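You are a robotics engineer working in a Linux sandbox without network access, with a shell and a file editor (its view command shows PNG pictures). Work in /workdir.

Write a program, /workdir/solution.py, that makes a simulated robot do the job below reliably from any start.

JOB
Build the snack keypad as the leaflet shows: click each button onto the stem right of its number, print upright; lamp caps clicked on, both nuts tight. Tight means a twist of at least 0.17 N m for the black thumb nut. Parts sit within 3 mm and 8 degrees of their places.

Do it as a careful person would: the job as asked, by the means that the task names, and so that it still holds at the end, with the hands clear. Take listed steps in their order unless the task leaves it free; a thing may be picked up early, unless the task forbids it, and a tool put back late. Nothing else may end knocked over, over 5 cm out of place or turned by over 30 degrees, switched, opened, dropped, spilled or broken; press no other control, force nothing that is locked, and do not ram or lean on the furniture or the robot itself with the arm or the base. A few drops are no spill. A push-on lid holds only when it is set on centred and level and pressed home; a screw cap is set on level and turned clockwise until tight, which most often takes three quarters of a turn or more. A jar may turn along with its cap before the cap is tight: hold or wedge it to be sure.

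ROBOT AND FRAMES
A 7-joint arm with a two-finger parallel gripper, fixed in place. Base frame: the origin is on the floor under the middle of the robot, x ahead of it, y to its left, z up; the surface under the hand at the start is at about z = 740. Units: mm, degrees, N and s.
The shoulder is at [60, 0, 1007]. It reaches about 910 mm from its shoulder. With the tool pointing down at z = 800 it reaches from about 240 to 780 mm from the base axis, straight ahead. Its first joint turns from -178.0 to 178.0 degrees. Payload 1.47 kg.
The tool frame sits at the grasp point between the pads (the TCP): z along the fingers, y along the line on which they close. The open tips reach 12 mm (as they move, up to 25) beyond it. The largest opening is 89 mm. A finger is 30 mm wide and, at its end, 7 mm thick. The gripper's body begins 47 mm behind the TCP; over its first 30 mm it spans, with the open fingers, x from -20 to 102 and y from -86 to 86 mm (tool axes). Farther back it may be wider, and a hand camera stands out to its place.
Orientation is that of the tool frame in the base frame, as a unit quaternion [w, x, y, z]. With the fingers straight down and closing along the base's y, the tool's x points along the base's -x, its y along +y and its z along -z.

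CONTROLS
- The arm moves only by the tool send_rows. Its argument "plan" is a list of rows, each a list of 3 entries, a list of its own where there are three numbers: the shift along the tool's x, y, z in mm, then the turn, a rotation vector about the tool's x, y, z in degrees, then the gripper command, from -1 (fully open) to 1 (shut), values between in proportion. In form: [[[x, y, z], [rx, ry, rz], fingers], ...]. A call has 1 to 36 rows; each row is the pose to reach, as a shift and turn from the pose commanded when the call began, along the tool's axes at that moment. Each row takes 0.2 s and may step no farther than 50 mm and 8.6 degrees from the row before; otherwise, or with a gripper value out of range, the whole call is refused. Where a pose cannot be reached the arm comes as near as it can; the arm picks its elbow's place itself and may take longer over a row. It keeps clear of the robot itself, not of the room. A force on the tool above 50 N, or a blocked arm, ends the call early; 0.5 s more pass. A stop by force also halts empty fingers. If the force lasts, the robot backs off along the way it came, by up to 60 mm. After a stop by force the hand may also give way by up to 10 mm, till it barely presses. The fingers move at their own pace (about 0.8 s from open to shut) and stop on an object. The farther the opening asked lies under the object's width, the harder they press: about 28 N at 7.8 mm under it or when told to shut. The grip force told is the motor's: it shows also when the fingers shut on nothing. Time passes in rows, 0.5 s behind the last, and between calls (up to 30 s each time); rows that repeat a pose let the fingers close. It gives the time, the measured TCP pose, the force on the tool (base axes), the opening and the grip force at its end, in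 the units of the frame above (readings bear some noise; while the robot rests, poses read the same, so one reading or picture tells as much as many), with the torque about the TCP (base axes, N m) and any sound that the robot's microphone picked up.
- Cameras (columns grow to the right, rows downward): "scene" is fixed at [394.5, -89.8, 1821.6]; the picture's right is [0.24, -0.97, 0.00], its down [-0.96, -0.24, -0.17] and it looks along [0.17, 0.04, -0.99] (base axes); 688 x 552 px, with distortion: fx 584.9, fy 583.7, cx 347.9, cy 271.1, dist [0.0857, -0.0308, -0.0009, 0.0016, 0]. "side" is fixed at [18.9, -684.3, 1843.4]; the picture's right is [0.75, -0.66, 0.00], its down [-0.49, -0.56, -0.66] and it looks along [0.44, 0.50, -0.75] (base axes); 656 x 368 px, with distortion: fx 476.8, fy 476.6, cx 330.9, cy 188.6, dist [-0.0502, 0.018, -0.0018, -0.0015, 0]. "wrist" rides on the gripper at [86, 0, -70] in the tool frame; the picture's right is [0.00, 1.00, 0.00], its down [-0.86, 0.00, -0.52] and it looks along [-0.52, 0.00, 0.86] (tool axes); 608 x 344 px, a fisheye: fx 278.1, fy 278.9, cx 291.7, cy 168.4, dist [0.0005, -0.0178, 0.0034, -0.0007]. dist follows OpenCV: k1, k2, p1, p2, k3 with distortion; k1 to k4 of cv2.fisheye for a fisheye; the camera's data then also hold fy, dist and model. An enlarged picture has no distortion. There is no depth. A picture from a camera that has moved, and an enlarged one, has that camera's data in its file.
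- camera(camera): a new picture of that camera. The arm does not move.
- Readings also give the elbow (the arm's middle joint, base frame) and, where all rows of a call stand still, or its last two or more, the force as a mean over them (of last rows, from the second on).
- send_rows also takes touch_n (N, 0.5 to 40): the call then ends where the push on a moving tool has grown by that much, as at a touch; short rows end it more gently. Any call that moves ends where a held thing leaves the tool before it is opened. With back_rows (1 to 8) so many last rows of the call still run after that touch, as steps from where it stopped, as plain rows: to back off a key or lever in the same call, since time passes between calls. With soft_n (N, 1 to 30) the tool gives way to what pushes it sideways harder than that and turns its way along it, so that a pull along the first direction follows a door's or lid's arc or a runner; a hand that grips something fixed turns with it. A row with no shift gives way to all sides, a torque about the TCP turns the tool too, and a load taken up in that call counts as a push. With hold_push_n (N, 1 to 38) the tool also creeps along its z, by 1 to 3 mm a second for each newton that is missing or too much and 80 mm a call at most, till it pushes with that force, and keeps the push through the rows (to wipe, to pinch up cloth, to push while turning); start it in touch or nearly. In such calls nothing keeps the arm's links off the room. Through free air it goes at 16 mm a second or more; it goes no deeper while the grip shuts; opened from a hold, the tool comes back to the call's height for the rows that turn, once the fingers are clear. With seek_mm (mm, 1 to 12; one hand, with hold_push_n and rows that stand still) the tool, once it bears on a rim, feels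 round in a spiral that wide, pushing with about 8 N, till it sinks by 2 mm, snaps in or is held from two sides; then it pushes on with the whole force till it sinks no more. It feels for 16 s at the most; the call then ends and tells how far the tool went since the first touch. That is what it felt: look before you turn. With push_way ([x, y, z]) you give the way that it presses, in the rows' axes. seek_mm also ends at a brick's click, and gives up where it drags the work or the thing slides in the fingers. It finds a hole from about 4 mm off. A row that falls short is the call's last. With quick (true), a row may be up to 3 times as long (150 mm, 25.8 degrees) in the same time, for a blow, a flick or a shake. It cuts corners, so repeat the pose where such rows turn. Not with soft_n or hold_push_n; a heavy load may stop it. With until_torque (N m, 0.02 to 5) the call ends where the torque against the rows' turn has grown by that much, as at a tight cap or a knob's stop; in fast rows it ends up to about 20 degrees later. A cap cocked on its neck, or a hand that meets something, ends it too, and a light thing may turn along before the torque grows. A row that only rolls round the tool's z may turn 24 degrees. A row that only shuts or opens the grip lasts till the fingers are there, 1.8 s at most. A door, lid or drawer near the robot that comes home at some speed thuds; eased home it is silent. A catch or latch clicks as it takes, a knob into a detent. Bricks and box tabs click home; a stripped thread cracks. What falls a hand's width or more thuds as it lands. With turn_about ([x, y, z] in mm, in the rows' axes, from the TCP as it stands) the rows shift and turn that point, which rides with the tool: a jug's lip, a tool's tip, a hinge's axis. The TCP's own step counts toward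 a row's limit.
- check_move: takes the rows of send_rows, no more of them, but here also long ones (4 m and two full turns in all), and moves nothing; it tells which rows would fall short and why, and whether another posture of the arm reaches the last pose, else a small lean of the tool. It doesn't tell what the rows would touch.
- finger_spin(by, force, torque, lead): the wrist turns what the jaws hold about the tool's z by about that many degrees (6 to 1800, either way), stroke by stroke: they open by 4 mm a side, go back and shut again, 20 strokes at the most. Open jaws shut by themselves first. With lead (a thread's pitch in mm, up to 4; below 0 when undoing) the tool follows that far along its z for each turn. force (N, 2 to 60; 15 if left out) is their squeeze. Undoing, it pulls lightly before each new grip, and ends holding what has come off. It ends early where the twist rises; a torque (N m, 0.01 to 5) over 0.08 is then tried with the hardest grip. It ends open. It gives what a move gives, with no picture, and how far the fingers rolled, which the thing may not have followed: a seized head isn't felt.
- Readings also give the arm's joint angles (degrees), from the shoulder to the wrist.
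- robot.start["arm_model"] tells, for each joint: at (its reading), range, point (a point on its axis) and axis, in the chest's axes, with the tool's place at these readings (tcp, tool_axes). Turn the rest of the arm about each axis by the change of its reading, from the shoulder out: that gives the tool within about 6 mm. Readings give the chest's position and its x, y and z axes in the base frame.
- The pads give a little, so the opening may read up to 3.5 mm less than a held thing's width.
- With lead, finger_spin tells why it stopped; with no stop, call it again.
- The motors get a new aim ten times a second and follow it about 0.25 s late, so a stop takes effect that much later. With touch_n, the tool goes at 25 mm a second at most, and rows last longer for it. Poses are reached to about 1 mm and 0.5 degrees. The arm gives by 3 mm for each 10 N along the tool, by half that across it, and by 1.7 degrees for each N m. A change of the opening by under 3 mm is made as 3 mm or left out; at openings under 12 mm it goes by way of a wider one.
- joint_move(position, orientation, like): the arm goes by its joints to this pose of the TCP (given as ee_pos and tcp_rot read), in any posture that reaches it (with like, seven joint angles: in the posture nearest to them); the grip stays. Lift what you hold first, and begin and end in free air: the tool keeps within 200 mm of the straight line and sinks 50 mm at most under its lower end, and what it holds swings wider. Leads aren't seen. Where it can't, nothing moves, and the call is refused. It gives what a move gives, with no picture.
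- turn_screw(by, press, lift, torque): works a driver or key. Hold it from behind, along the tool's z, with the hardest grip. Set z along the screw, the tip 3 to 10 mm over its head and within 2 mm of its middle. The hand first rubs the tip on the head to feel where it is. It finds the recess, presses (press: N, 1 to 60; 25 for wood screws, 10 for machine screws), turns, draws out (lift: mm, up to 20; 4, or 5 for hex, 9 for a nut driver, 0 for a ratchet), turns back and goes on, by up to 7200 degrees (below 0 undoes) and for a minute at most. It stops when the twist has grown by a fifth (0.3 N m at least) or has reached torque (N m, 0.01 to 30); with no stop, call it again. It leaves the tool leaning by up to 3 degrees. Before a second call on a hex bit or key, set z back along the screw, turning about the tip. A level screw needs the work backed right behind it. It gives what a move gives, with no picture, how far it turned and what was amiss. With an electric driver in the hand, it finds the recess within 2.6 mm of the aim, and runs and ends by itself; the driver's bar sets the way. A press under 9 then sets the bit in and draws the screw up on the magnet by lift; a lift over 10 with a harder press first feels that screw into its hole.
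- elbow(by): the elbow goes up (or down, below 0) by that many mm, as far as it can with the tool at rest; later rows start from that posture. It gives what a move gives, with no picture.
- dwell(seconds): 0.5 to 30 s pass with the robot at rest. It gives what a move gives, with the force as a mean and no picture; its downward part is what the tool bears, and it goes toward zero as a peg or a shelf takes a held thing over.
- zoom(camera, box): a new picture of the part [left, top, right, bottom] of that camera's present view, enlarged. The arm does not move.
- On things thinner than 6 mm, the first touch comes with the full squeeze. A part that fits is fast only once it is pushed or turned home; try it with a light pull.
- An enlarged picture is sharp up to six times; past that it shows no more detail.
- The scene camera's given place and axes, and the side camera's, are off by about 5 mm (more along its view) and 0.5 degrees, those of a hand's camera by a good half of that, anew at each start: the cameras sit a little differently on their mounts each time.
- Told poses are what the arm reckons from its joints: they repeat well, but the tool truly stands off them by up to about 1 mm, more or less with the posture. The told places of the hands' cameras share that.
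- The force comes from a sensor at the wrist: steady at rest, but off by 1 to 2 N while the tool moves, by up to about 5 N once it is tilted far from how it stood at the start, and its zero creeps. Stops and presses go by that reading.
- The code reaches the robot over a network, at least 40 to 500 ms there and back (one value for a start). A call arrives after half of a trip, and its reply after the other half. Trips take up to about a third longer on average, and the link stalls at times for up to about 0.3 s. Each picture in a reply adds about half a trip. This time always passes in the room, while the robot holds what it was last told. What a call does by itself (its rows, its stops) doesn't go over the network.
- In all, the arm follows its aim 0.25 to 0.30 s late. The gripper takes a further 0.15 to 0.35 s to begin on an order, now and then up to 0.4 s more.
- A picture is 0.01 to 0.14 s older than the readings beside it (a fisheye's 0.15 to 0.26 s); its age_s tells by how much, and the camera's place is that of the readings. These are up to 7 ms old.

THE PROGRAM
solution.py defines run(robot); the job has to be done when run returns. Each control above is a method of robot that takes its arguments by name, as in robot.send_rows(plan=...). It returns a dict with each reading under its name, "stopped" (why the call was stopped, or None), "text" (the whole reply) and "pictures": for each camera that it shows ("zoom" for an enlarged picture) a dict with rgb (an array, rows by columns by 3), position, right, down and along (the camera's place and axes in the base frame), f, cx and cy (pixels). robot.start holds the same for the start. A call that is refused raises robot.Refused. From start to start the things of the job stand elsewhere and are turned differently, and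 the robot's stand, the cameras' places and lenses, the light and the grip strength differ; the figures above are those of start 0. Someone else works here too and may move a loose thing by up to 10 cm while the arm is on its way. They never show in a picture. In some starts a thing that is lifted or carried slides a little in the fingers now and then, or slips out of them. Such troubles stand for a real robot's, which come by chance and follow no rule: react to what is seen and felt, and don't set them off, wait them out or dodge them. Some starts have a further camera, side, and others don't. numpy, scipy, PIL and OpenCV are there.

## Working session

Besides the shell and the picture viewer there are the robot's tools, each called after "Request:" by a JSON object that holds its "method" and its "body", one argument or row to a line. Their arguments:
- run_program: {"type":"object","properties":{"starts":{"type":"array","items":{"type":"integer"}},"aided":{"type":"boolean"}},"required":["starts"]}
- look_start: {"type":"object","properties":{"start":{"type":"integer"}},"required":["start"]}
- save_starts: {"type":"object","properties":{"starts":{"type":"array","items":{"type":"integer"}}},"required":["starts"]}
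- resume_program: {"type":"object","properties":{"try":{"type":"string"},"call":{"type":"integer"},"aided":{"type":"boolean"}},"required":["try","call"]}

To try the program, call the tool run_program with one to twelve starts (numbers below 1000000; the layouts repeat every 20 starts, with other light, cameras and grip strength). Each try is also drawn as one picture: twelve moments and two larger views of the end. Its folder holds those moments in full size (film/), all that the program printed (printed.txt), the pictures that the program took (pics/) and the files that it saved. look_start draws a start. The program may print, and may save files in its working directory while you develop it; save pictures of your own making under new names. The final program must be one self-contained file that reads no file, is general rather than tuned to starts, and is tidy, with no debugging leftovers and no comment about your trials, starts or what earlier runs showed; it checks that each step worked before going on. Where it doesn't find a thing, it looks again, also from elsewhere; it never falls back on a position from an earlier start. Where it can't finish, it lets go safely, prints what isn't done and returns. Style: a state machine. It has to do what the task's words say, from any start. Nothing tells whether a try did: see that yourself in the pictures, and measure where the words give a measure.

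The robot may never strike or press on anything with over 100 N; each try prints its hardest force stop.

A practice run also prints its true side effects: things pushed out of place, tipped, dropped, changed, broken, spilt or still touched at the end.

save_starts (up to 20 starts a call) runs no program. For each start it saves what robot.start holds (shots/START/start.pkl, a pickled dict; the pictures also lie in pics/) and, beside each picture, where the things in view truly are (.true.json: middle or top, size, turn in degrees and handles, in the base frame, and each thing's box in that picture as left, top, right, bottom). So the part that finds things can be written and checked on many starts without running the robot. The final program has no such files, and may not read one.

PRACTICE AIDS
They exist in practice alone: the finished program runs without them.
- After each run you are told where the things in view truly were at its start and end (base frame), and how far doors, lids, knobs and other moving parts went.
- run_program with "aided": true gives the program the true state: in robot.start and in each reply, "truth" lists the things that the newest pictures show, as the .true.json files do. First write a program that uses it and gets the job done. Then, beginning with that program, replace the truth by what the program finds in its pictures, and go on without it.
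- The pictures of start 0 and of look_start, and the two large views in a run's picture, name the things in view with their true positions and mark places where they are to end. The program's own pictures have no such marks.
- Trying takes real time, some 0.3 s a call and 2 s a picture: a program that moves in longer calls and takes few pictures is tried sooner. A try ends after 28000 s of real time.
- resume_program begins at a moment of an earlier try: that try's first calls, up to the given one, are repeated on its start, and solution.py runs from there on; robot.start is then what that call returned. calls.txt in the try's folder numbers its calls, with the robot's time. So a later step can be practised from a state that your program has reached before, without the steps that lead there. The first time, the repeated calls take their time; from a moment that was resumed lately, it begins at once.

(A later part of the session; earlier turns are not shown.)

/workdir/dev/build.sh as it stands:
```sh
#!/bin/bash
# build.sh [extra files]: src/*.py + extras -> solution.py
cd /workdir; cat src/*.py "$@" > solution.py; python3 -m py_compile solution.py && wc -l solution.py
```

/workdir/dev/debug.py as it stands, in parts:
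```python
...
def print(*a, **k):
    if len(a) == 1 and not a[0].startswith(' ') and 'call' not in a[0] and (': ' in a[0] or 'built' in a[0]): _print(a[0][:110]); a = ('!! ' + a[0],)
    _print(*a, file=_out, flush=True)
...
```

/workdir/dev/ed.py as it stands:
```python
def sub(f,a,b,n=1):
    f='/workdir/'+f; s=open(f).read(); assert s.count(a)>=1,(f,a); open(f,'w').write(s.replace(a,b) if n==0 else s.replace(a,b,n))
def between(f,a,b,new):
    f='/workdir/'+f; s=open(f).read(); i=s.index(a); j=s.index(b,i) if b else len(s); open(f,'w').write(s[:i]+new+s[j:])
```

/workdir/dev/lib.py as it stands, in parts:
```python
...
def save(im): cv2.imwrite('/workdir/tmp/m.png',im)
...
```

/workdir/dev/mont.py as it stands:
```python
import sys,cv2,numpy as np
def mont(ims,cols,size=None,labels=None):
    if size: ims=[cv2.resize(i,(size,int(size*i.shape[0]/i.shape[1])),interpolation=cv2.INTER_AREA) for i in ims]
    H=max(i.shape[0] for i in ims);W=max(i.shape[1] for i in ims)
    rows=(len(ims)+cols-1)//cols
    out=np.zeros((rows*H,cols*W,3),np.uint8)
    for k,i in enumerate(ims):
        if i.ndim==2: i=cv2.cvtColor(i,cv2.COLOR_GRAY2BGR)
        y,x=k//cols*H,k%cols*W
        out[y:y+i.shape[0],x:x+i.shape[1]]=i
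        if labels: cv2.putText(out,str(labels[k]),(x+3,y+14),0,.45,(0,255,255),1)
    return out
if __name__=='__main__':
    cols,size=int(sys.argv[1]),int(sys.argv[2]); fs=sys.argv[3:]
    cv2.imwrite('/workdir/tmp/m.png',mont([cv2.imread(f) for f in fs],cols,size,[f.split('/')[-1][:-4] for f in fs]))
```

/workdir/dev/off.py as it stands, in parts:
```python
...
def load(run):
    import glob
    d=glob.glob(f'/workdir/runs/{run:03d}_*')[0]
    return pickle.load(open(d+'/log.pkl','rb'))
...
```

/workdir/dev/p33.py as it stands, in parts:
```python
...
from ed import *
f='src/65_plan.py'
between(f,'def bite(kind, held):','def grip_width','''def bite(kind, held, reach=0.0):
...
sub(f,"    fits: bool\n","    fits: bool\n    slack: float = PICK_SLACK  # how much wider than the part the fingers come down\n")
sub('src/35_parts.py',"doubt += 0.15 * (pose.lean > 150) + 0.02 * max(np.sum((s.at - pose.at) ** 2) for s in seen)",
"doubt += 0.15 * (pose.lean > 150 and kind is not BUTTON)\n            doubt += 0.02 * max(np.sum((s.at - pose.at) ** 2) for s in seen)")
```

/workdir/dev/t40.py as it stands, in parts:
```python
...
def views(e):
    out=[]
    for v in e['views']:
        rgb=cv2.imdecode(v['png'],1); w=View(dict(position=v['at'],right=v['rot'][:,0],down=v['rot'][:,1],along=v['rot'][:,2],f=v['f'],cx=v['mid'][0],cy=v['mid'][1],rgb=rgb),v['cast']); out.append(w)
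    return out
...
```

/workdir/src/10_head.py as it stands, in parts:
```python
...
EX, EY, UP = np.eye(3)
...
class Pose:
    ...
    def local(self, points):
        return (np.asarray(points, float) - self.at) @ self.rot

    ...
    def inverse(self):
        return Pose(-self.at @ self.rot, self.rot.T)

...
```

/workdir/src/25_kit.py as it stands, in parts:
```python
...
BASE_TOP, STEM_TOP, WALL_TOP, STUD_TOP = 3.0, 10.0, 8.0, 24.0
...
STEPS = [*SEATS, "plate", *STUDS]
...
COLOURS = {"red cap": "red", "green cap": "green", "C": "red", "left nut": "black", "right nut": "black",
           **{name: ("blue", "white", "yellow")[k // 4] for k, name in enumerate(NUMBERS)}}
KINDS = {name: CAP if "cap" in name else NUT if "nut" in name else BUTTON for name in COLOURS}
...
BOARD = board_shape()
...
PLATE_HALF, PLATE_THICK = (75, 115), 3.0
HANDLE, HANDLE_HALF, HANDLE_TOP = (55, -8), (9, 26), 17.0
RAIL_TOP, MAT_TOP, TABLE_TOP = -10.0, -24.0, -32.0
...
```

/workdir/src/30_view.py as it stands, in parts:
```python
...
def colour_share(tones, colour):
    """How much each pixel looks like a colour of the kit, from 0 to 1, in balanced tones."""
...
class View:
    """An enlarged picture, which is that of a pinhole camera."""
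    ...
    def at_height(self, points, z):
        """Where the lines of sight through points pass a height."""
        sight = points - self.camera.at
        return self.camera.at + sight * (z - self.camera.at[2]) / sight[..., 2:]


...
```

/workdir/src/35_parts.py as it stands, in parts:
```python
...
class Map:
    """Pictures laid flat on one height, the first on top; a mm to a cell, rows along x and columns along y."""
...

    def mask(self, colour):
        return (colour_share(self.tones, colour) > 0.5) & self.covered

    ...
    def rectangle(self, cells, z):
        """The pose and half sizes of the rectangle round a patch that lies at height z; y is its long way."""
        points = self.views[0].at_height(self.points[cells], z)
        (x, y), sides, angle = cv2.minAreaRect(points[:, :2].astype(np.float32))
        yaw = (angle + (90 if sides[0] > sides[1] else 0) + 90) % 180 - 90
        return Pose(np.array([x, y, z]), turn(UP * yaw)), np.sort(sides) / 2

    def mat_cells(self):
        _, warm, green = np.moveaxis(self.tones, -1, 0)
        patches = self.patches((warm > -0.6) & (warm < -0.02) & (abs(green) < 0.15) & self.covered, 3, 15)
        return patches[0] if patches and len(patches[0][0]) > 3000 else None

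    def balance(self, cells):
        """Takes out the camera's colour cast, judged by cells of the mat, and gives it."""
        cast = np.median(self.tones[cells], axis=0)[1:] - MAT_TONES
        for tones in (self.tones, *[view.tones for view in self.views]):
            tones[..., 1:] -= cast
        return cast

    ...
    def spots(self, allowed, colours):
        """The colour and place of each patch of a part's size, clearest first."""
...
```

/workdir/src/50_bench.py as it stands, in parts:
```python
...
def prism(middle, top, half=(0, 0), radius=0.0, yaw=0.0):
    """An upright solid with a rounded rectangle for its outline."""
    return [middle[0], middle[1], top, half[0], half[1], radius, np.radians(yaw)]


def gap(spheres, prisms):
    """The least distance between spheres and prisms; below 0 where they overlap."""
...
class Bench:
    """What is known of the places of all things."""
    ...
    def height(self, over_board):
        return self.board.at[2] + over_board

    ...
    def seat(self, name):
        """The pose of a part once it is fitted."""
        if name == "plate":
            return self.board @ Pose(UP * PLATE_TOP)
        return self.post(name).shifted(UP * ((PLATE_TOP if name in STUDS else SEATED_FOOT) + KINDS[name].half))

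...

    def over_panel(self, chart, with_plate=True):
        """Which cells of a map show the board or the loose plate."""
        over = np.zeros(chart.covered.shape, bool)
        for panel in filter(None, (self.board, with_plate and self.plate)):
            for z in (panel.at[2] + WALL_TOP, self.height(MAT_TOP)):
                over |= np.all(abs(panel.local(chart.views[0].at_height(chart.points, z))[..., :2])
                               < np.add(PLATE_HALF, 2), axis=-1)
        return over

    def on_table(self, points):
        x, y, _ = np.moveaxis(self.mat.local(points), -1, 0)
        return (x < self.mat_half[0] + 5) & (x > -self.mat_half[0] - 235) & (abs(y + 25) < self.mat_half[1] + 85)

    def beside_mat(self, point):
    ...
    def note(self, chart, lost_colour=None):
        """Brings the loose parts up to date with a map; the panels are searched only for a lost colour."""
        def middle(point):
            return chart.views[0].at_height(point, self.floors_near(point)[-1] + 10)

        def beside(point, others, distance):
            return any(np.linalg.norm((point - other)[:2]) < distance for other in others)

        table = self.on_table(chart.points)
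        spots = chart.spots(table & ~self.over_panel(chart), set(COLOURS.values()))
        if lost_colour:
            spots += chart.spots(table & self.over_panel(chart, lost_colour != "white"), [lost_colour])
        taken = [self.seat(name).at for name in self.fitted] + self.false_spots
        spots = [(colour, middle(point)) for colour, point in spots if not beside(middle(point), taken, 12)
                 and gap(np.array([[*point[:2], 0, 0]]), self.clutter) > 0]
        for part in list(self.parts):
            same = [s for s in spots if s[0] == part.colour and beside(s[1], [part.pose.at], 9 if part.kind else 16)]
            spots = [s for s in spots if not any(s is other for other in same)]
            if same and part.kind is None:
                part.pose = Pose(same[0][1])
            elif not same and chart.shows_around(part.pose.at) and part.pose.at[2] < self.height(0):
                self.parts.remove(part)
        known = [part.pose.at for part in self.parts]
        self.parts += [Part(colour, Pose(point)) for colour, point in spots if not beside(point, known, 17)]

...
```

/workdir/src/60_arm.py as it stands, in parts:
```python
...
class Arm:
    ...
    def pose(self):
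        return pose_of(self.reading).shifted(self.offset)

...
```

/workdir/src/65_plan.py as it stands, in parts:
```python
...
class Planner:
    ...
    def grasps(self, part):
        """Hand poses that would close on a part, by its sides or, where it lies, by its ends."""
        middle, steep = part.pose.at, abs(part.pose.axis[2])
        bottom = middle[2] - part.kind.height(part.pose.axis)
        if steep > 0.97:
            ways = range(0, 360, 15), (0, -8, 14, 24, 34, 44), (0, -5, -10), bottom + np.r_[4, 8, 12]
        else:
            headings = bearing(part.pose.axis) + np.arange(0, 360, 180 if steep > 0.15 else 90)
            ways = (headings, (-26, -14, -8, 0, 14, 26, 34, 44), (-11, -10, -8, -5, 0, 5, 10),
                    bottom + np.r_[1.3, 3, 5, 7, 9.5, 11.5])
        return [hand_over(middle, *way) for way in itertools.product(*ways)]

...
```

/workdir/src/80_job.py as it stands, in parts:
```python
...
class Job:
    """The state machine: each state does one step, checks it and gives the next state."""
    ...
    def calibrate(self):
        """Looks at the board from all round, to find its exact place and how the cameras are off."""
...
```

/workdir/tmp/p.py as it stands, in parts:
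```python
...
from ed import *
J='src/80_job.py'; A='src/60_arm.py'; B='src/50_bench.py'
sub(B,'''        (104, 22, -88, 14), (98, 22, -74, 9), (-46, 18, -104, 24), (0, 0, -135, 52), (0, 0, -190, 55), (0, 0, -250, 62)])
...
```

```bash
cd /workdir; cat src/30_view.py src/60_arm.py
```

```text
# ---------------------------------------------------------------- pictures

def ramp(value, low, high):
    return np.clip((value - low) / (high - low), 0, 1)


def tones_of(rgb):
    """Log brightness, red against blue, and green against both."""
    r, g, b = np.moveaxis(np.log(rgb.astype(np.float32) + 5), -1, 0)
    return np.dstack([(r + 2 * g + b) / 4, r - b, g - (r + b) / 2])


def colour_share(tones, colour):
    """How much each pixel looks like a colour of the kit, from 0 to 1, in balanced tones."""
    light, warm, green = np.moveaxis(tones, -1, 0)
    plain = ramp(abs(green), 0.25, 0.12)
    if colour == "red":
        return ramp(green, -0.08, -0.3) * ramp(warm, 0.1, 0.4)
    if colour == "green":
        return ramp(green, 0.13, 0.35) * ramp(warm, 0.9, 0.6)
    if colour == "yellow":
        return ramp(green, 0.15, 0.35) * ramp(warm, 0.6, 1.0)
    if colour == "blue":
        return ramp(warm, -0.45, -0.75)
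    grey = ramp(warm, -0.22, -0.08) * ramp(warm, 0.52, 0.36)
    if colour == "white":
        return plain * grey * ramp(light, -0.4, -0.15)
    return plain * ramp(light - 0.35 * grey, -0.55, -0.85) * ramp(warm, -0.75, -0.55)


class View:
    """An enlarged picture, which is that of a pinhole camera."""

    def __init__(self, picture, cast=(0, 0)):
        self.camera = Pose(np.array(picture["position"], float),
                           np.column_stack([picture["right"], picture["down"], picture["along"]]))
        self.focal, self.middle = picture["f"], np.array([picture["cx"], picture["cy"]])
        self.rgb = picture["rgb"]
        self.tones = tones_of(cv2.GaussianBlur(self.rgb.astype(np.float32), (0, 0), 0.8))
        self.exposure = float(np.percentile(self.tones[::4, ::4, 0], 60))
        self.tones -= np.float32([self.exposure, *cast])
        self.hidden = np.zeros(self.rgb.shape[:2], np.uint8)

    def hide(self, spheres):
        """Marks what the robot's own body covers."""
        for *middle, radius in spheres:
            if self.camera.local(middle)[2] > radius + 10:
                size = (radius + 4) / self.pixel_size(middle)
                cv2.circle(self.hidden, np.round(self.project(middle)).astype(int), int(size), 1, -1)

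    def project(self, points):
        local = self.camera.local(points)
        return local[..., :2] / np.maximum(local[..., 2:], 1) * self.focal + self.middle

    def shows(self, points, margin=0):
        pixels = self.project(points)
        return np.all((pixels >= margin) & (pixels <= np.array(self.rgb.shape[1::-1]) - 1 - margin), axis=-1)

    def shows_past_hand(self, points):
        return self.shows(points, 2) & (self.sample(np.array(points, ndmin=3), self.hidden).squeeze() == 0)

    def sample(self, points, image=None):
        """The tones (or another image of this view) at a two-dimensional array of points."""
        pixels = self.project(points).astype(np.float32)
        return cv2.remap(self.tones if image is None else image, pixels[..., 0], pixels[..., 1],
                         cv2.INTER_LINEAR, borderMode=cv2.BORDER_REPLICATE)

    def pixel_size(self, point):
        return self.camera.local(point)[2] / self.focal

    def at_height(self, points, z):
        """Where the lines of sight through points pass a height."""
        sight = points - self.camera.at
        return self.camera.at + sight * (z - self.camera.at[2]) / sight[..., 2:]


def sheet(pose, half_x, half_y, step):
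    """A grid of points in the x-y plane of a pose; rows run along its x, columns along its y."""
    x, y = np.meshgrid(*[np.arange(-round(h / step), round(h / step) + 1) * step for h in (half_x, half_y)],
                       indexing="ij")
    return pose.place(np.dstack([x, y, np.zeros_like(x)]))


def contrast(view, points, step, outline, colour):
    """The change of tone over a step to both sides of each point; a colour's end counts most."""
    inner, outer = view.sample(points - step), view.sample(points + step)
    change = np.linalg.norm((outer - inner) * np.float32([1, 1, 1.5]), axis=-1)
    if colour is None:
        return change
    ends = np.maximum(colour_share(inner, colour) - colour_share(outer, colour), 0)
    return np.minimum(change, 0.3) + 0.6 * ends * outline


def slide_shape(view, shape, guess, reach, colour=None, ways=(EX, EY), step=1.0):
    """Tries a shape on a grid of shifts and gives the pose whose edges fit best, and how well."""
    points, across, outline = shape.edges_seen(guess, view.camera.at)
    keep = np.flatnonzero(outline | (colour is None))
    keep = keep[::1 + len(keep) // 400]
    grid = np.arange(-reach, reach + step / 2, step)
    shifts = np.array(list(itertools.product(grid, grid))) @ np.array(ways)
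    tried = points[keep] + shifts[:, None]
    marks = np.minimum(contrast(view, tried, across[keep] * step, outline[keep], colour), 0.8)
    marks = np.mean(marks * view.shows(tried), axis=1)
    return guess.shifted(shifts[marks.argmax()]), float(marks.max())


def find_edges(view, points, across, outline, reach, colour):
    """How far across each point the picture's edge lies, and how clear it is from 0 to 1."""
    offsets = np.linspace(-2.5, 2.5, 21) * reach
    step = across[:, None] * max(reach / 4, 1.2 * view.pixel_size(points.mean(axis=0)))
    strength = contrast(view, points[:, None] + across[:, None] * offsets[:, None], step,
                        outline[:, None], colour if reach > 0.3 else None)
    weight = strength ** 3 * np.exp(-0.5 * (offsets / reach) ** 2) + 1e-9
    peak = weight.max(axis=1) ** (1 / 3)
    return weight @ offsets / weight.sum(axis=1), peak ** 2 / (peak ** 2 + 0.12 ** 2)


def fit_shape(views, shape, guess, spread, colour=None, reaches=(1.5, 1, 0.6, 0.4, 0.25, 0.2)):
    """Moves a shape until its edges lie on those of the pictures; gives the pose and a score to 1.

    spread is how far the guess may be off: three shifts and three turns in the base's axes.
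    """
    pose, moved = guess, np.zeros(6)
    prior = np.diag(1 / np.square(np.r_[spread[:3], np.radians(spread[3:])]))
    score = 0.0
    for reach in np.repeat(reaches, 2):
        normal, pull, marks = prior.copy(), -prior @ moved, []
        for view in views:
            points, across, outline = shape.edges_seen(pose, view.camera.at)
            free = view.shows(points, 2) if colour else view.shows_past_hand(points)
            if free.sum() < 8:
                continue
            points, across, outline = points[free], across[free], outline[free]
            offset, clear = find_edges(view, points, across, outline, reach, colour)
            blur = max(reach, view.pixel_size(pose.at))
            weight = clear / (1 + (offset / blur) ** 2) / (3 * blur) ** 2
            slopes = np.hstack([across, np.cross(points - pose.at, across)])
            normal += slopes.T @ (slopes * weight[:, None])
            pull += slopes.T @ (weight * offset)
            marks.append(np.mean(clear * np.exp(-(offset / blur) ** 2)))
        step = np.linalg.solve(normal, pull)
        moved += step
        pose = Pose(pose.at + step[:3], turn(np.degrees(step[3:])) @ pose.rot)
        score = float(np.mean(marks)) if marks else 0.0
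    return pose, score


# ---------------------------------------------------------------- the arm

class Setback(Exception):
    """A step did not work; the text says what was seen or felt."""


def pose_of(reading):
    w, x, y, z = reading["tcp_rot"]
    return Pose(np.array(reading["ee_pos"], float), Rotation.from_quat([x, y, z, w]).as_matrix())


class Kinematics:
    """The arm's joints, to choose postures with the elbow up and the wrist untwisted."""

    def __init__(self, start):
        model = start["arm_model"]
        chest = Pose(np.array(start["chest position"]), np.array(start["chest axes"]).T)
        self.zero = np.array(model["at"])
        self.axes = unit(np.array(model["axis"]) @ chest.rot.T)
        self.points = chest.place(model["point"])
        self.tool = chest @ Pose(np.array(model["tcp"]), np.array(model["tool_axes"]).T)
        self.low, self.high = (np.array(model["range"]) + [10, -10]).T
        self.low[[1, 3]], self.high[3] = (-45, 45), 162
        self.shoulder = self.points[1]

    def forward(self, joints):
        """The tool's pose, its shift and turn for each degree of each joint, and the joints' places."""
        link, axes, points = Pose(np.zeros(3)), [], []
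        for axis, point, angle in zip(self.axes, self.points, joints - self.zero):
            axes.append(link.rot @ axis)
            points.append(link.place(point))
            rot = turn(axis * angle)
            link = link @ Pose(point - rot @ point, rot)
        tool = link @ self.tool
        return tool, np.hstack([np.radians(np.cross(axes, tool.at - points)), axes]).T, points

    def links(self, joints):
        """The arm from the shoulder to the wrist as spheres."""
        points = self.forward(joints)[2]
        middles = np.vstack([np.linspace(points[1], points[3], 6), np.linspace(points[3], points[5], 7)])
        return np.column_stack([middles, np.linspace(85, 60, len(middles))])

    def azimuth(self, point):
        return bearing(point - self.shoulder)

    def aloft(self, azimuth):
        """A high pose with the hand straight down, toward one side."""
        return Pose(self.shoulder + level(azimuth) * 450 + UP * 40, hand(azimuth))

    def posture(self, goal):
        """Joint angles that reach a pose well inside their limits, or None."""
        wrist = goal.at - goal.axis * 250
        azimuth = self.azimuth(wrist)
        outward = np.degrees(np.arcsin(goal.axis @ level(azimuth)))
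        roll = wrap(azimuth - bearing(np.cross(UP, goal.rot[:, 1])))
        joints = np.array([azimuth, 30, 0, 95, 0, 55 - outward, np.clip(roll, -160, 160)])
        scale = np.array([1, 1, 1, 5, 5, 5])
        for _ in range(30):
            tool, slopes, _ = self.forward(joints)
            miss = np.r_[goal.at - tool.at, turn_vector(goal.rot @ tool.rot.T)] * scale
            slopes = slopes * scale[:, None]
            bounded = np.clip(joints, self.low + 1, self.high - 1)
            wanted = np.where([0, 0, 1, 0, 1, 0, 0], 0, bounded)
            urge = np.where(bounded != joints, 1, [0, 0, 3e-4, 0, 3e-4, 0, 0])
            step = np.linalg.solve(slopes.T @ slopes + np.diag(urge + 1e-4),
                                   slopes.T @ miss + urge * (wanted - joints))
            joints = joints + step / max(1, abs(step).max() / 25)
            if abs(step).max() < 0.2:
                break
        inside = np.all((joints > self.low) & (joints < self.high)) and np.all(abs(joints[[2, 4]]) < (40, 70))
        return joints if inside and np.linalg.norm(miss) < 1.5 else None


class Arm:
    """Moves the hand and takes pictures. Poses are in the frame that the wrist camera tells."""

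    CAMERA_AT = np.array([86.0, 0.0, -70.3])
    WIDEST = 88.8

    def __init__(self, robot):
        self.robot, self.reading = robot, robot.start
        self.joints = Kinematics(robot.start)
        self.opening = self.WIDEST
        self.offset = np.zeros(3)
        self.mount_error = self.scene_error = Pose(np.zeros(3))
        self.casts = {"wrist": np.zeros(2), "scene": np.zeros(2)}
        self.load = np.zeros((0, 4))
        self.lens = self.full_picture("wrist")
        self.mount = Pose(self.CAMERA_AT, pose_of(robot.start).rot.T @ View(self.lens).camera.rot)

    @property
    def pose(self):
        return pose_of(self.reading).shifted(self.offset)

    @property
    def width(self):
        return self.reading["grip_width"]

    @property
    def angles(self):
        return np.array(self.reading["joint angles"])

    def body(self):
        """The hand and what it holds as spheres in the tool's frame."""
        return np.vstack([hand_spheres(round(self.width)), self.load])

    def full_picture(self, camera):
        return self.robot.start["pictures"].get(camera) or self.robot.camera(camera=camera)["pictures"][camera]

    def send(self, poses, **options):
        """Runs rows to the given poses; gives why they were stopped, or None."""
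        start, fingers = self.pose, float(np.clip(1 - 2 * self.opening / self.WIDEST, -1, 1))
        plan = [[start.local(p.at).tolist(), turn_vector(start.rot.T @ p.rot).tolist(), fingers] for p in poses]
        self.reading = self.robot.send_rows(plan=plan, **options)
        return self.reading["stopped"]

    def line(self, goal, step=30.0, rest=1, **options):
        """Moves straight to a pose."""
        start = self.pose
        shift, spin = goal.at - start.at, turn_vector(goal.rot @ start.rot.T)
        count = 1 + int(max(min(np.linalg.norm(shift) / step, 30), np.linalg.norm(spin) / 7))
        path = [Pose(start.at + shift * s, turn(spin * s) @ start.rot) for s in np.arange(1, count + 1) / count]
        return self.send(path + path[-1:] * rest, **options)

    def move(self, goal, **options):
        """Moves straight to a pose through free air."""
        if self.line(goal, **options):
            raise Setback(f"a move was stopped: {self.reading['stopped']}")

    def press(self, force, rows=8, stir=0.0):
        """Pushes straight down with a force and gives way sideways, while it stirs in circles of some radius.

        Tells whether something was heard to click.
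        """
        start = self.pose
        circles = [start.shifted(level(a) * stir * min(1, a / 180)) for a in range(45, 765, 45)] if stir else []
        self.send(circles + [start] * rows, hold_push_n=force, soft_n=max(2 if stir else 1, force / 8),
                  push_way=(-UP @ start.rot).tolist())
        return any(sound in str(self.reading.get("heard")) for sound in ("snap", "click"))

    def ease_off(self):
        """Takes the push off what the hand bears on."""
        if self.reading["contact_force"][2] > 6:
            self.press(2, rows=5)

    def spin(self, by, torque):
        """Turns a nut with the fingers; gives why that ended early, or an empty text."""
        self.reading = self.robot.finger_spin(by=by, force=20, torque=torque, lead=float(np.sign(by)))
        self.opening = self.width if self.reading["grip_force"] < 5 else 0
        return self.reading["stopped"] or ""

    def lift(self, by, **options):
        self.move(self.pose.shifted(UP * by), **options)

    def grip(self, opening):
        self.opening = opening
        self.send([self.pose] * 3)

    def swing(self, goal, joints):
        """Moves by the joints to a pose, in a given posture; by rows on the same way if that is refused.

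        It then waits for the hand to settle, as a picture is a little older than its readings.
        """
        x, y, z, w = Rotation.from_matrix(goal.rot).as_quat()
        try:
            self.reading = self.robot.joint_move(position=(goal.at - self.offset).tolist(),
                                                 orientation=[w, x, y, z], like=joints.tolist())
        except self.robot.Refused:
            count = 2 + int(abs(joints - self.angles).max() / 3.5)
            path = [self.joints.forward(angles)[0] for angles in np.linspace(self.angles, joints, count)[1:]]
            path += [goal] * 3
            for first in range(0, len(path), 20):
                if self.send(path[first:first + 20]):
                    break
        if self.reading["stopped"]:
            raise Setback(f"a move was stopped: {self.reading['stopped']}")
        self.reading = self.robot.dwell(seconds=0.5)

    def look(self, point, half):
        """An enlarged wrist picture that shows so many mm to each side of a point."""
        local = (self.pose @ self.mount @ self.mount_error).local(point)
        off_axis = np.arctan2(np.hypot(*local[:2]), local[2])
        pixel = unit(local[:2]) * off_axis * self.lens["f"] + [self.lens["cx"], self.lens["cy"]]
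        radius = np.arctan(half / np.linalg.norm(local)) * self.lens["f"]
        size = np.array(self.lens["rgb"].shape[1::-1])
        radius = min(radius, size.min() / 2)
        pixel = np.clip(pixel, radius, size - radius)
        reply = self.robot.zoom(camera="wrist", box=np.r_[pixel - radius, pixel + radius].tolist())
        view = View(reply["pictures"]["zoom"], self.casts["wrist"])
        self.offset = view.camera.at - pose_of(self.reading).place(self.CAMERA_AT)
        view.camera = view.camera @ self.mount_error
        view.hide(spheres_at(self.pose, hand_spheres(round(self.width))))
        return view

    def overview(self):
        """The four quarters of the scene camera's picture, enlarged."""
        height, width = self.full_picture("scene")["rgb"].shape[:2]
        views = []
        for x, y in itertools.product((0, 0.47), repeat=2):
            box = [x * width, y * height, (x + 0.53) * width, (y + 0.53) * height]
            views.append(View(self.robot.zoom(camera="scene", box=box)["pictures"]["zoom"], self.casts["scene"]))
            views[-1].camera = self.scene_error @ views[-1].camera
            views[-1].hide(np.vstack([spheres_at(self.pose, self.body()), self.joints.links(self.angles)]))
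        return views

    def sweep(self):
        """Three wide wrist pictures of the table, from high up."""
        views = []
        for azimuth in (0, 40, -40):
            goal = Pose(self.joints.aloft(azimuth).at + UP * 60, hand(azimuth, 25))
            self.swing(goal, self.joints.posture(goal))
            views.append(self.look(goal.place((-80, 0, 300)), 300))
        return views
```

```bash
cd /workdir; cat dev/t48.py | head -40; cat runs/036_start501/pics/891_zoom.json; cat dev/mc.py; cat dev/ed.py
```

```text
from lib import *
import sys
k=int(sys.argv[1]); n=bad=0; t=time.time()
for i,run in enumerate(sorted(glob.glob('/workdir/runs/03[02]_start*/log.pkl'))):
    if i%2!=k: continue
    for j,e in enumerate(pickle.load(open(run,'rb'))):
        if e['tag']!='locate' or e['colour'] in('black','green'): continue
        p=Pose(*e['pose'])
        if p.lean<1 and e['label'] and j%6: continue
        vs=[unpack(d) for d in e['views']]
        kind,label,pose,marks=locate(vs,[(KN[a],Pose(*b)) for a,b in e['guesses']],e['colour'],e['floors']); n+=1
        if kind.name!=e['kind'] or label!=e['label'] or (label and np.linalg.norm(turn_vector(pose.rot@p.rot.T))>5):
            bad+=1; print(run.split('/')[-2],e['step'],e['kind'],e['label'],round(p.lean),np.round(e['match'],2),'->',kind.name,label,round(pose.lean),np.round(marks,2),flush=True)
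print(n,bad,round(time.time()-t))
{"position": [754.1, 6.2, 969.5], "right": [-0.0057, -1.0, -0.0031], "down": [-0.9806, 0.005, 0.1958], "along": [-0.1957, 0.0041, -0.9806], "f": 449.1, "cx": 316.7, "cy": 363.7, "age_s": 0.162}"""Monte Carlo of the planning alone: perfect perception, a kinematic arm."""
import sys; sys.path.insert(0,'dev')
import lib
from lib import *
import collections
START=pickle.load(open('/workdir/shots/0/start.pkl','rb'))
class FR:
    class Refused(Exception): pass
class FakeArm:
    def __init__(s):
        s.joints=Kinematics(START); s.angles=np.array(START['joint angles']); s.width=88.8; s.load=np.zeros((0,4)); s.fast=False
        s.pose=s.joints.forward(s.angles)[0]; s.short=0; s.top=0
    def body(s): return np.vstack([hand_spheres(round(s.width)), s.load])
    def swing(s,goal,joints): s.pose,s.angles=goal,joints
    def line(s,goal,**k):
        a=s.pose; sh=goal.at-a.at; sp=turn_vector(goal.rot@a.rot.T); n=1+int(max(np.linalg.norm(sh)/30,np.linalg.norm(sp)/7)); q=s.angles
        sc=np.array([1,1,1,5,5,5])
        for t in list(np.arange(1,n+1)/n)+[1]:
            g=Pose(a.at+sh*t,turn(sp*t)@a.rot)
            for _ in range(3):
                tool,J,_=s.joints.forward(q); miss=np.r_[g.at-tool.at,turn_vector(g.rot@tool.rot.T)]*sc; J=J*sc[:,None]
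                q=q+np.linalg.solve(J.T@J+np.eye(7)*.05,J.T@miss)
        s.angles=q; s.pose=goal; s.top=max(s.top,goal.at[2])
    move=line
    def lift(s,by,**k): s.line(s.pose.shifted(UP*by))
    def grip(s,w): s.width=w
    def ease_off(s): pass
    def look(s,*a): return None
class Sim(Job):
    def __init__(s,bench,world,rng):
        s.robot,s.arm=FR(),FakeArm(); s.bench=bench; s.planner=Planner(s.arm,bench); s.calibrated=True; s.side=1
        s.part=s.move=s.held=None; s.faults=[]; s.visits=collections.Counter(); s.world=world; s.rng=rng; s.maxplans=0; s.picks=0
        for k,v in vars(Job(type('R',(),dict(start=START))())).items():
            if not hasattr(s,k): setattr(s,k,v)
    def find_board(s): s.park(); return s.next_step
    def refind_board(s): s.park(); s.go_look(s.bench.board.at,-UP,230); return s.next_step
    def glance(s,*a,**k): pass
    def search(s):
        s.park()
        for w in s.world:
            if not any(np.linalg.norm(w.pose.at-p.pose.at)<5 for p in s.bench.parts): s.bench.parts.append(Part(w.colour,Pose(w.pose.at)))
        return s.next_step
    def true(s,p): return min(s.world,key=lambda w:np.linalg.norm(w.pose.at-p.pose.at))
    def examine(s):
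        p=s.part; w=s.true(p); pose=w.pose; s.go_look(pose.at,-UP,175)
        outward=(pose.at-s.arm.joints.shoulder)*[1,1,0]; o=outward if np.linalg.norm(outward)<600 else -outward
        for side in (pose.axis,-pose.axis) if pose.lean>45 else (o,): s.go_look(pose.at,-unit(level(bearing(side))+UP*1.1),160)
        p.kind,p.label,p.pose=w.kind,w.label,w.pose; return s.choose_part
    def pick(s):
        p,arm=s.part,s.arm; held=s.move.pick.inverse()@p.pose; width=grip_width(p.kind,held); arm.grip(width+s.move.slack)
        s.planner.travel(s.move.pick.shifted(UP*HOVER)); arm.line(s.move.pick); arm.width=width; s.picks+=1; s.maxplans=max(s.maxplans,s.visits["plan"])
        s.held=Pose(held.at+s.rng.normal(0,.4,3)*[1,0,1],turn(s.rng.normal(0,.3,3))@held.rot); arm.load=spheres_at(held,PART_LOAD); s.bench.parts.remove(p); s.w=s.true(p); s.world.remove(s.w); arm.lift(HOVER)
        return s.align if s.move.fits else s.set_down
    def pull_lightly(s): s.arm.lift(HOVER); return True
    def let_go(s,slack):
        if s.holding and s.name!='plate' and not s.fast:
            q=s.arm.pose@s.held; ax=UP if q.lean<28 else -UP if q.lean>152 else unit(q.axis*[1,1,0]); at=q.at+s.rng.normal(0,1.5,3)
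            at[2]=s.bench.floors_near(at)[-1]+s.w.kind.height(ax); s.w.pose=Pose(at,toward(ax,q.rot)); s.world.append(s.w)
        s.fast=False; Job.let_go(s,slack)
    def align(s):
        s.planner.travel(s.move.release.shifted(UP*HOVER)); s.arm.line(s.move.release); s.fast=True; s.let_go(5); return s.step_done
    def find_plate(s):
        b=s.bench; last=b.plate
        for sight,d in ((-UP,260),(unit(last.rot[:,0]*.7-UP),250)): s.go_look(last.at,sight,d)
        if np.linalg.norm(last.at-b.seat('plate').at)<1: return s.step_done
        hold=s.planner.plate_hold(last); s.arm.grip(61); s.planner.travel((last@hold).shifted(UP*HOVER)); s.arm.line(last@hold); s.arm.width=52
        o=sheet(Pose(-UP),*PLATE_HALF,19).reshape(-1,3); s.held=hold.inverse(); s.arm.load=spheres_at(s.held,np.column_stack([o,np.full(len(o),2)]))
        b.rails=[prism(last.at,b.height(RAIL_TOP),PLATE_HALF,yaw=last.yaw)]; b.plate=None; s.arm.lift(HOVER+20); s.move=Move(last@hold,b.seat('plate')@hold,True); return s.lay_plate
    def lay_plate(s):
        s.planner.travel(s.move.release.shifted(UP*HOVER)); s.arm.line(s.move.release); s.let_go(4); s.bench.plate=s.bench.seat('plate'); return s.find_plate
def layout(n,rng):
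    T=[]
    for c in ('scene','side','wrist'):
        for f in glob.glob(f'/workdir/shots/{n}/pics/*{c}.true.json'):
            for t in json.load(open(f))['things']:
                if not any(t['name']==u['name'] and t['centre']==u['centre'] for u in T): T.append(t)
    pc=np.array(next(t for t in T if 'plate' in t['name'])['centre']); board=Pose(pc+[-45,-285,0.]+np.r_[rng.normal(0,1,2),0])
    b=Bench(board,Pose(board.at+[25,0,-24]),np.array([160,440.])); b.plate=Pose(pc+[0,0,-7.])
    b.clutter=[prism(board.at+[15,-560,0],810,(55,110),5),prism(board.at+[30,600,0],810,(90,150),5)]
    names=list(rng.permutation(NUMBERS)); W=[]
    def rest(name,xy,yaw,tilt):
        k=KINDS[name]; ax=UP if tilt<45 else level(yaw); at=np.r_[xy[:2],0.]; at[2]=b.floors_near(at)[-1]+k.height(ax)
        return Part(COLOURS[name],Pose(at,toward(ax)@turn(UP*rng.uniform(0,360))),k,name if k is BUTTON else None)
    def free(xy,me=None):
        p=np.r_[xy,0]; return b.floors_near(p,16)[-1]<760 and b.floors_near(p,12)==b.floors_near(p,-12) and gap(np.array([[*xy,0,0]]),b.clutter)>20 and all(w is me or np.linalg.norm(w.pose.at[:2]-xy)>32 for w in W) and 270<np.linalg.norm(xy) and np.linalg.norm(xy-[60,0])<790 and b.on_table(p)
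    for t in T:
        name={'num':None,'can':'C','red':'red cap','gre':'green cap','fac':0}[t['name'][:3]]
        if name==0: continue
        name=name or str(names.pop()); W.append(rest(name,np.array(t['centre']),t['yaw'] if rng.random()<.4 else rng.uniform(0,360),t['tilt'])); W[-1].n=name
    for name in STUDS:
        while True:
            xy=np.array([rng.uniform(280,820),board.at[1]+rng.uniform(-300,400)])
            if free(xy): W.append(rest(name,xy,rng.uniform(0,360),90*(rng.random()<.1))); W[-1].n=name; break
    for k,w in enumerate(W):
        if rng.random()<(.6 if w.kind is CAP else .15):
            for _ in range(20):
                xy=w.pose.at[:2]+level(rng.uniform(0,360))[:2]*rng.uniform(30,100)
                if free(xy,w): W[k]=rest(w.n,xy,rng.uniform(0,360),w.pose.lean); W[k].n=w.n; break
    b.parts=[Part(w.colour,Pose(w.pose.at)) for w in W]
    return b,W
if __name__=='__main__':
    for seed in range(int(sys.argv[1]),int(sys.argv[2])):
        rng=np.random.default_rng(seed); b,W=layout(seed%20,rng); s=Sim(b,W,rng); out=[]
        lib.print=lambda *a: out.append(' '.join(map(str,a))+(f' @{np.round(s.part.pose.at)} lean{s.part.pose.lean:.0f} ax{bearing(s.part.pose.axis):.0f} {s.part.colour}' if s.part else ''))
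        t=time.time(); s.run(); c=collections.Counter(out)
        print(seed,'picks',s.picks,'maxplans',s.maxplans,'top',round(s.arm.top),f'{time.time()-t:.0f}s',[f'{k[:110]} x{v}' for k,v in c.items() if 'built' not in k],flush=True)
def sub(f,a,b,n=1):
    f='/workdir/'+f; s=open(f).read(); assert s.count(a)>=1,(f,a); open(f,'w').write(s.replace(a,b) if n==0 else s.replace(a,b,n))
def between(f,a,b,new):
    f='/workdir/'+f; s=open(f).read(); i=s.index(a); j=s.index(b,i) if b else len(s); open(f,'w').write(s[:i]+new+s[j:])
```

```bash
cd /workdir; cat > dev/t50.py <<'E'
from lib import *
def pic(n,run='036_start501',cast=(0,0)):
    d=json.load(open(f'/workdir/runs/{run}/pics/{n:03d}_zoom.json')); d['rgb']=cv2.imread(f'/workdir/runs/{run}/pics/{n:03d}_zoom.png')[...,::-1].copy()
    return View(d,cast)
def mk():
    board=Pose(np.array([710.,30,772]))
    b=Bench(board,Pose(board.at+[25,0,-24]),np.array([160,440.])); b.fitted=STEPS[:-1]; b.plate=b.seat('plate'); return b
if __name__=='__main__':
    ims=[]
    for ns in ([842,843,844,845],[848,849,850,851],[857],[860],[870],[873],[891],[909],[928]):
        b=mk(); vs=[pic(n) for n in ns]
        ch=Map(vs,(700,30,758),200,300); c=ch.mat_cells()
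        if c is not None: ch.balance(c)
        b.note(ch,'black')
        print(ns,[(p.colour,np.round(b.board.local(p.pose.at))) for p in b.parts], [np.round(b.board.local(vs[0].at_height(p,790))) for c,p in ch.spots(b.over_panel(ch),['black'])])
        sh=colour_share(ch.tones,'black')*ch.covered
        ims.append(cv2.cvtColor((sh[100:320,150:450][::-1,::-1]*255).astype(np.uint8),cv2.COLOR_GRAY2BGR))
    save(np.vstack([np.hstack(ims[k:k+3]) for k in (0,3,6)]))
E
cd dev; python3 t50.py
```

```text
[842, 843, 844, 845] [('black', array([195., 147., -22.]))] [array([ -6., 100.,  18.]), array([ 5., -4., 18.])]
[848, 849, 850, 851] [('black', array([195., 146., -22.]))] [array([ -6., 100.,  18.]), array([ 5., -4., 18.])]
[857] [('black', array([-87., 102., -14.])), ('black', array([53., 18., 20.]))] [array([-65., 104.,  18.]), array([53., 17., 18.])]
[860] [('black', array([ 56., -29.,  20.]))] [array([ 55., -28.,  18.])]
[870] [('black', array([-214., -108.,  -22.])), ('black', array([-204.,  -60.,  -22.])), ('black', array([ 46., -19.,  20.]))] [array([ 48., -18.,  18.])]
[873] [('black', array([-214.,  110.,  -22.])), ('black', array([-212.,   59.,  -22.])), ('black', array([46., 18., 20.]))] [array([-10., 102.,  18.]), array([-2.,  2., 18.]), array([48., 17., 18.])]
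[891] [('black', array([-18., 120., -14.]))] [array([-9., 98., 18.])]
[909] [('black', array([-10., 120., -14.]))] [array([ -9., 104.,  18.])]
[928] [('black', array([-10., 124., -14.])), ('black', array([-89., 105., -14.])), ('black', array([53., 18., 20.]))] [array([-67., 107.,  18.]), array([53., 17., 18.]), array([-13., 104.,  18.])]
```

View /workdir/tmp/m.png

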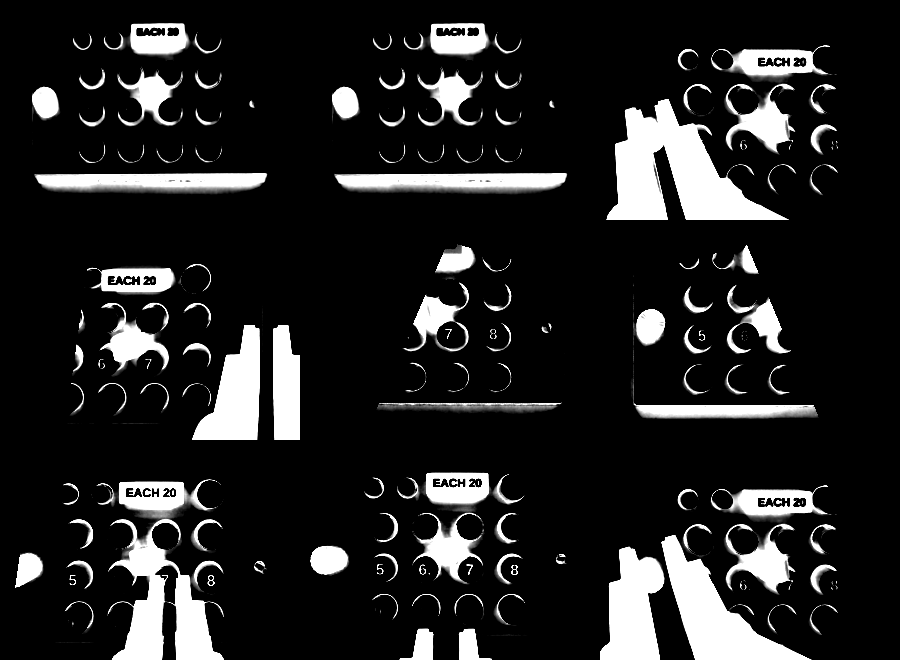

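```bash
cd /workdir; python3 - <<'E'
import sys; sys.path.insert(0,'dev')
from ed import *
between('src/50_bench.py','    def over_panel(self','    def on_table(',
'''    def over_panel(self, chart, with_plate=True):
        """Which cells of a map show the board or the plate."""
        return np.any([chart.over_box(panel, np.add(PLATE_HALF, 2), (self.height(MAT_TOP), panel.at[2] + WALL_TOP))
                       for panel in (self.board, with_plate and self.plate) if panel], axis=0)

    def over_handle(self, chart):
        """Which cells of a map show the plate's handle, which is as black as a nut."""
        if self.plate is None:
            return np.zeros_like(chart.covered)
        foot = self.plate @ Pose(np.array([*HANDLE, 0.0]))
        return chart.over_box(foot, np.add(HANDLE_HALF, 3), foot.at[2] + np.array([0, HANDLE_TOP]))

''')
between('src/50_bench.py','        table = self.on_table(chart.points)\n','        for part in list(self.parts):',
'''        table = self.on_table(chart.points) & ~self.over_handle(chart)
        spots = chart.spots(table & ~self.over_panel(chart), set(COLOURS.values()))
        if lost_colour:
            spots += chart.spots(table & self.over_panel(chart, lost_colour != "white"), [lost_colour])
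        taken = [self.seat(name).at for name in self.fitted if name in KINDS] + self.false_spots
        spots = [(colour, middle(point)) for colour, point in spots
                 if not any(beside(chart.views[0].at_height(point, other[2]), [other], 12) for other in taken)
                 and gap(np.array([[*point[:2], 0, 0]]), self.clutter) > 0]
''')
sub('src/35_parts.py','''    def mask(self, colour):''','''    def over_box(self, pose, half, heights):
        """Which cells show an upright box, given the heights of its bottom and its top."""
        return np.any([np.all(abs(pose.local(self.views[0].at_height(self.points, z))[..., :2]) < half, axis=-1)
                       for z in heights], axis=0)

    def mask(self, colour):''')
sub('src/65_plan.py','np.r_[1.3, 3, 5, 7, 9.5, 11.5]','np.r_[1.3, 3, 5, 7, 9.5, 11.5, 13.5]')
E
cd dev; python3 t50.py; ls ../runs/036_start501/pics/*.png | head -24 | awk -F/ '{print $NF}' | tr '\n' ' '; head -40 ../runs/036_start501/calls.txt | awk '{printf "%s:%s ", $1,$4}'; cat e22.py | head -60; cat ../src/40_calib.py
```

```text
[842, 843, 844, 845] [('black', array([195., 147., -22.])), ('black', array([ 4., -4., 20.]))] [array([ -6., 100.,  18.]), array([ 5., -4., 18.])]
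[848, 849, 850, 851] [('black', array([195., 146., -22.])), ('black', array([ 4., -4., 20.]))] [array([ -6., 100.,  18.]), array([ 5., -4., 18.])]
[857] [('black', array([-87., 102., -14.]))] [array([-65., 104.,  18.]), array([53., 17., 18.])]
[860] [] [array([ 55., -28.,  18.])]
[870] [('black', array([-214., -108.,  -22.])), ('black', array([-204.,  -60.,  -22.]))] [array([ 48., -18.,  18.])]
[873] [('black', array([-214.,  110.,  -22.])), ('black', array([-212.,   59.,  -22.])), ('black', array([-3.,  3., 20.]))] [array([-10., 102.,  18.]), array([-2.,  2., 18.]), array([48., 17., 18.])]
[891] [] [array([-9., 98., 18.])]
[909] [] [array([ -9., 104.,  18.])]
[928] [('black', array([-10., 124., -14.])), ('black', array([-89., 105., -14.]))] [array([-67., 107.,  18.]), array([53., 17., 18.]), array([-13., 104.,  18.])]
000_scene.png 000_side.png 000_wrist.png 003_zoom.png 005_zoom.png 006_zoom.png 007_zoom.png 011_zoom.png 014_zoom.png 018_zoom.png 021_zoom.png 025_zoom.png 029_zoom.png 033_zoom.png 034_zoom.png 035_zoom.png 036_zoom.png 040_zoom.png 041_zoom.png 045_zoom.png 049_zoom.png 054_zoom.png 055_zoom.png 065_zoom.png 1:joint_move 2:dwell 3:zoom 4:zoom 5:zoom 6:zoom 7:joint_move 8:dwell 9:zoom 10:joint_move 11:dwell 12:zoom 13:joint_move 14:dwell 15:zoom 16:joint_move 17:dwell 18:zoom 19:joint_move 20:dwell 21:zoom 22:joint_move 23:dwell 24:zoom 25:joint_move 26:dwell 27:zoom 28:zoom 29:zoom 30:zoom 31:joint_move 32:dwell 33:zoom 34:zoom 35:joint_move 36:dwell 37:zoom 38:joint_move 39:dwell 40:zoom 
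STEPS[:] = ['green cap', 'C', '1', 'plate', 'left nut', 'right nut']
DONE=set()
def once(k):
    r = k not in DONE; DONE.add(k); return r
_ph=Job.push_home
def push_home(self,*f):
    r=_ph(self,*f)
    if self.name=='C' and once('drag'):
        self.arm.ease_off()
        p=self.arm.pose; self.arm.line(Pose(p.at+[-15,-25,0],turn(UP*6)@p.rot),step=3)
        self.bench.seat_backup=1; DONE.add('skipverify')
    if self.name=='1' and once('deaf'):
        self.arm.fast=False; return False
    return r
Job.push_home=push_home
_v=Job.verify
def verify(self):
    arm=self.arm
    if self.name=='C': return self.step_done
    r=_v(self)
    if self.name=='left nut' and once('undo'): return self.take_off
    if self.name=='right nut' and once('torque'):
        STATE[0]='screw'
        self.take(self.bench.seat(self.name), self.move.release, 2*NUT.radius, PART_LOAD)
        y0=arm.pose.yaw
        for t in (0.1,0.17,0.22):
            p=arm.pose; arm.send([Pose(p.at,turn(UP*-0.25*k)@p.rot) for k in range(1,30)],until_torque=t)
            print('TORQUE',t,'turned',round(wrap(arm.pose.yaw-y0),2),arm.reading['wrist_torque'],arm.reading['stopped'])
            arm.send([p]*3)
        for t in (0.25,0.35,0.5,0.8):
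            arm.spin(90,t); print('SPIN',t,arm.reading['text'][:600].replace('\n',' | '))
        self.held=None; arm.lift(45)
    return r
Job.verify=verify


# ---------------------------------------------------------------- finding the board

def calibrate(views, board):
    """Finds the board and the error of the wrist camera's mount from views of the bare board."""
    marks = np.array([(x, y, BASE_TOP) for x, y in SEATS.values()])
    rough = np.median([slide_shape(view, BOARD, board, 48, step=1.5)[0].at for view in views], axis=0)
    board, sightings = Pose(rough, board.rot), []
    for view in views:
        seen, _ = slide_shape(view, BOARD, board, 14)
        seen, _ = fit_shape([view], BOARD, seen, (3, 3, 5, 1, 1, 2))
        sightings.append((view.camera, view.camera.local(seen.place(marks))))

    def unpack(x):
        return Pose(x[:3], turn(x[3:6])), Pose(board.at + x[6:9], turn(UP * x[9]) @ board.rot)

    def misses(x):
        fix, pose = unpack(x)
        gaps = [np.cross(unit(seen), (camera @ fix).local(pose.place(marks))) for camera, seen in sightings]
        return np.r_[np.ravel(gaps), x[:3] / 10, x[3:6], x[8] * 2]

    result = least_squares(misses, np.zeros(10), loss="soft_l1", f_scale=0.5)
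    return *unpack(result.x), float(np.sqrt(np.mean(result.fun[:-7] ** 2) * 3))
```

```bash
cd /workdir/dev; cat > t51.py <<'E'
from t50 import *
sc=np.zeros(2); vs=[pic(n) for n in (3,5,6,7)]
ch=Map(vs,(600,0,758),400,750)
for _ in range(2):
    c=ch.mat_cells(); sc+=ch.balance(c)
board=ch.panel('green',BOARD,772); mat,half=ch.rectangle(c,748)
ws=[pic(n) for n in (11,14,18,21,25,29)]
me,b2,miss=calibrate(ws,board); se=b2@board.inverse(); mat=se@mat
b=Bench(b2,mat,half); ch=Map(ws,b2.at+UP*MAT_TOP,130,200); wc=ch.balance(ch.covered&~b.over_panel(ch))
print(b2.at,b2.yaw,miss,me.at,half,sc,wc)
L=lambda p:f'Pose(np.array({p.at.tolist()}),np.array({p.rot.tolist()}))'
open('e50.py','w').write(f'''
def find_board(self):
    a=self.arm; a.mount_error={L(me)}; a.scene_error={L(se)}
    a.casts=dict(scene=np.array({sc.tolist()}),wrist=np.array({wc.tolist()}))
    b=self.bench=Bench({L(b2)},{L(mat)},np.array({half.tolist()}))
    b.fitted=STEPS[:-1]; b.plate=b.seat('plate'); b.rails=[prism(np.array([755,315,0]), b.height(RAIL_TOP), PLATE_HALF)]
    self.planner=Planner(a,b); self.calibrated=True; a.opening=a.width
    return self.search
Job.find_board=find_board
''')
E
python3 t51.py; cd ..; bash dev/build.sh dev/debug.py dev/e50.py
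```

```text
[709.47  30.35 772.13] -0.04363147205008341 0.12410113147055096 [ 0.88 -1.82  0.48] [159.82 437.87] [-0.07  0.01] [-0.02  0.  ]
1976 solution.py
```

Request:
{"method": "resume_program", "body": {
  "try": "036_start501",
  "call": 776
}}

```text
start 501: the program ran to its end; ended at 1648 s after 151 calls; force stops 0; side effects: panel nut0 on the floor; picture: runs/037_start501/film.png
truly, at the start (base frame, mm): face plate middle [755.0, 315.0, 772.0], turned -90.0 degrees; number button middle [729.0, -194.0, 757.0], turned -115.0 degrees; number button middle [763.0, -294.0, 757.0], turned 83.0 degrees; number button middle [620.0, -195.0, 757.0], turned -93.0 degrees; number button middle [622.0, -304.0, 757.0], turned -105.0 degrees; number button middle [551.0, -241.0, 751.0], turned 85.0 degrees; number button middle [681.0, -113.0, 757.0], turned 156.0 degrees; number button middle [676.0, -246.0, 757.0], turned -99.0 degrees; number button middle [678.0, -300.0, 757.0], turned -108.0 degrees; number button middle [593.0, -71.0, 757.0], turned 69.0 degrees; number button middle [730.0, -251.0, 757.0], turned -93.0 degrees; number button middle [678.0, -199.0, 757.0], turned -75.0 degrees; number button middle [761.0, -113.0, 757.0], turned 175.0 degrees; cancel button middle [587.0, 293.0, 757.0], turned -125.0 degrees; red lamp cap middle [587.0, 205.0, 755.0], turned 32.0 degrees; green lamp cap middle [611.0, 105.0, 755.0], turned -145.0 degrees
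truly, at the end (base frame, mm): face plate middle [710.0, 30.0, 789.0], turned -90.0 degrees; number button middle [730.0, 87.0, 784.0], turned -92.0 degrees; number button middle [730.0, 49.0, 784.0], turned -89.0 degrees; number button middle [730.0, 11.0, 784.0], turned -89.0 degrees; number button middle [730.0, -27.0, 784.0], turned -90.0 degrees; number button middle [694.0, 87.0, 784.0], turned -93.0 degrees; number button middle [694.0, 49.0, 784.0], turned -90.0 degrees; number button middle [694.0, 11.0, 784.0], turned -90.0 degrees; number button middle [694.0, -27.0, 785.0], turned -92.0 degrees; number button middle [658.0, 87.0, 785.0], turned -90.0 degrees; number button middle [658.0, 49.0, 784.0], turned -91.0 degrees; number button middle [658.0, 11.0, 784.0], turned -91.0 degrees; number button middle [658.0, -27.0, 784.0], turned -90.0 degrees; cancel button middle [765.0, -27.0, 784.0], turned -91.0 degrees; red lamp cap middle [765.0, 96.0, 784.0], turned 88.0 degrees; green lamp cap middle [765.0, 66.0, 784.0], turned 43.0 degrees
right nut: too many tries to search
END ['right nut'] calls 151 cpu 20 t 1647.5
```

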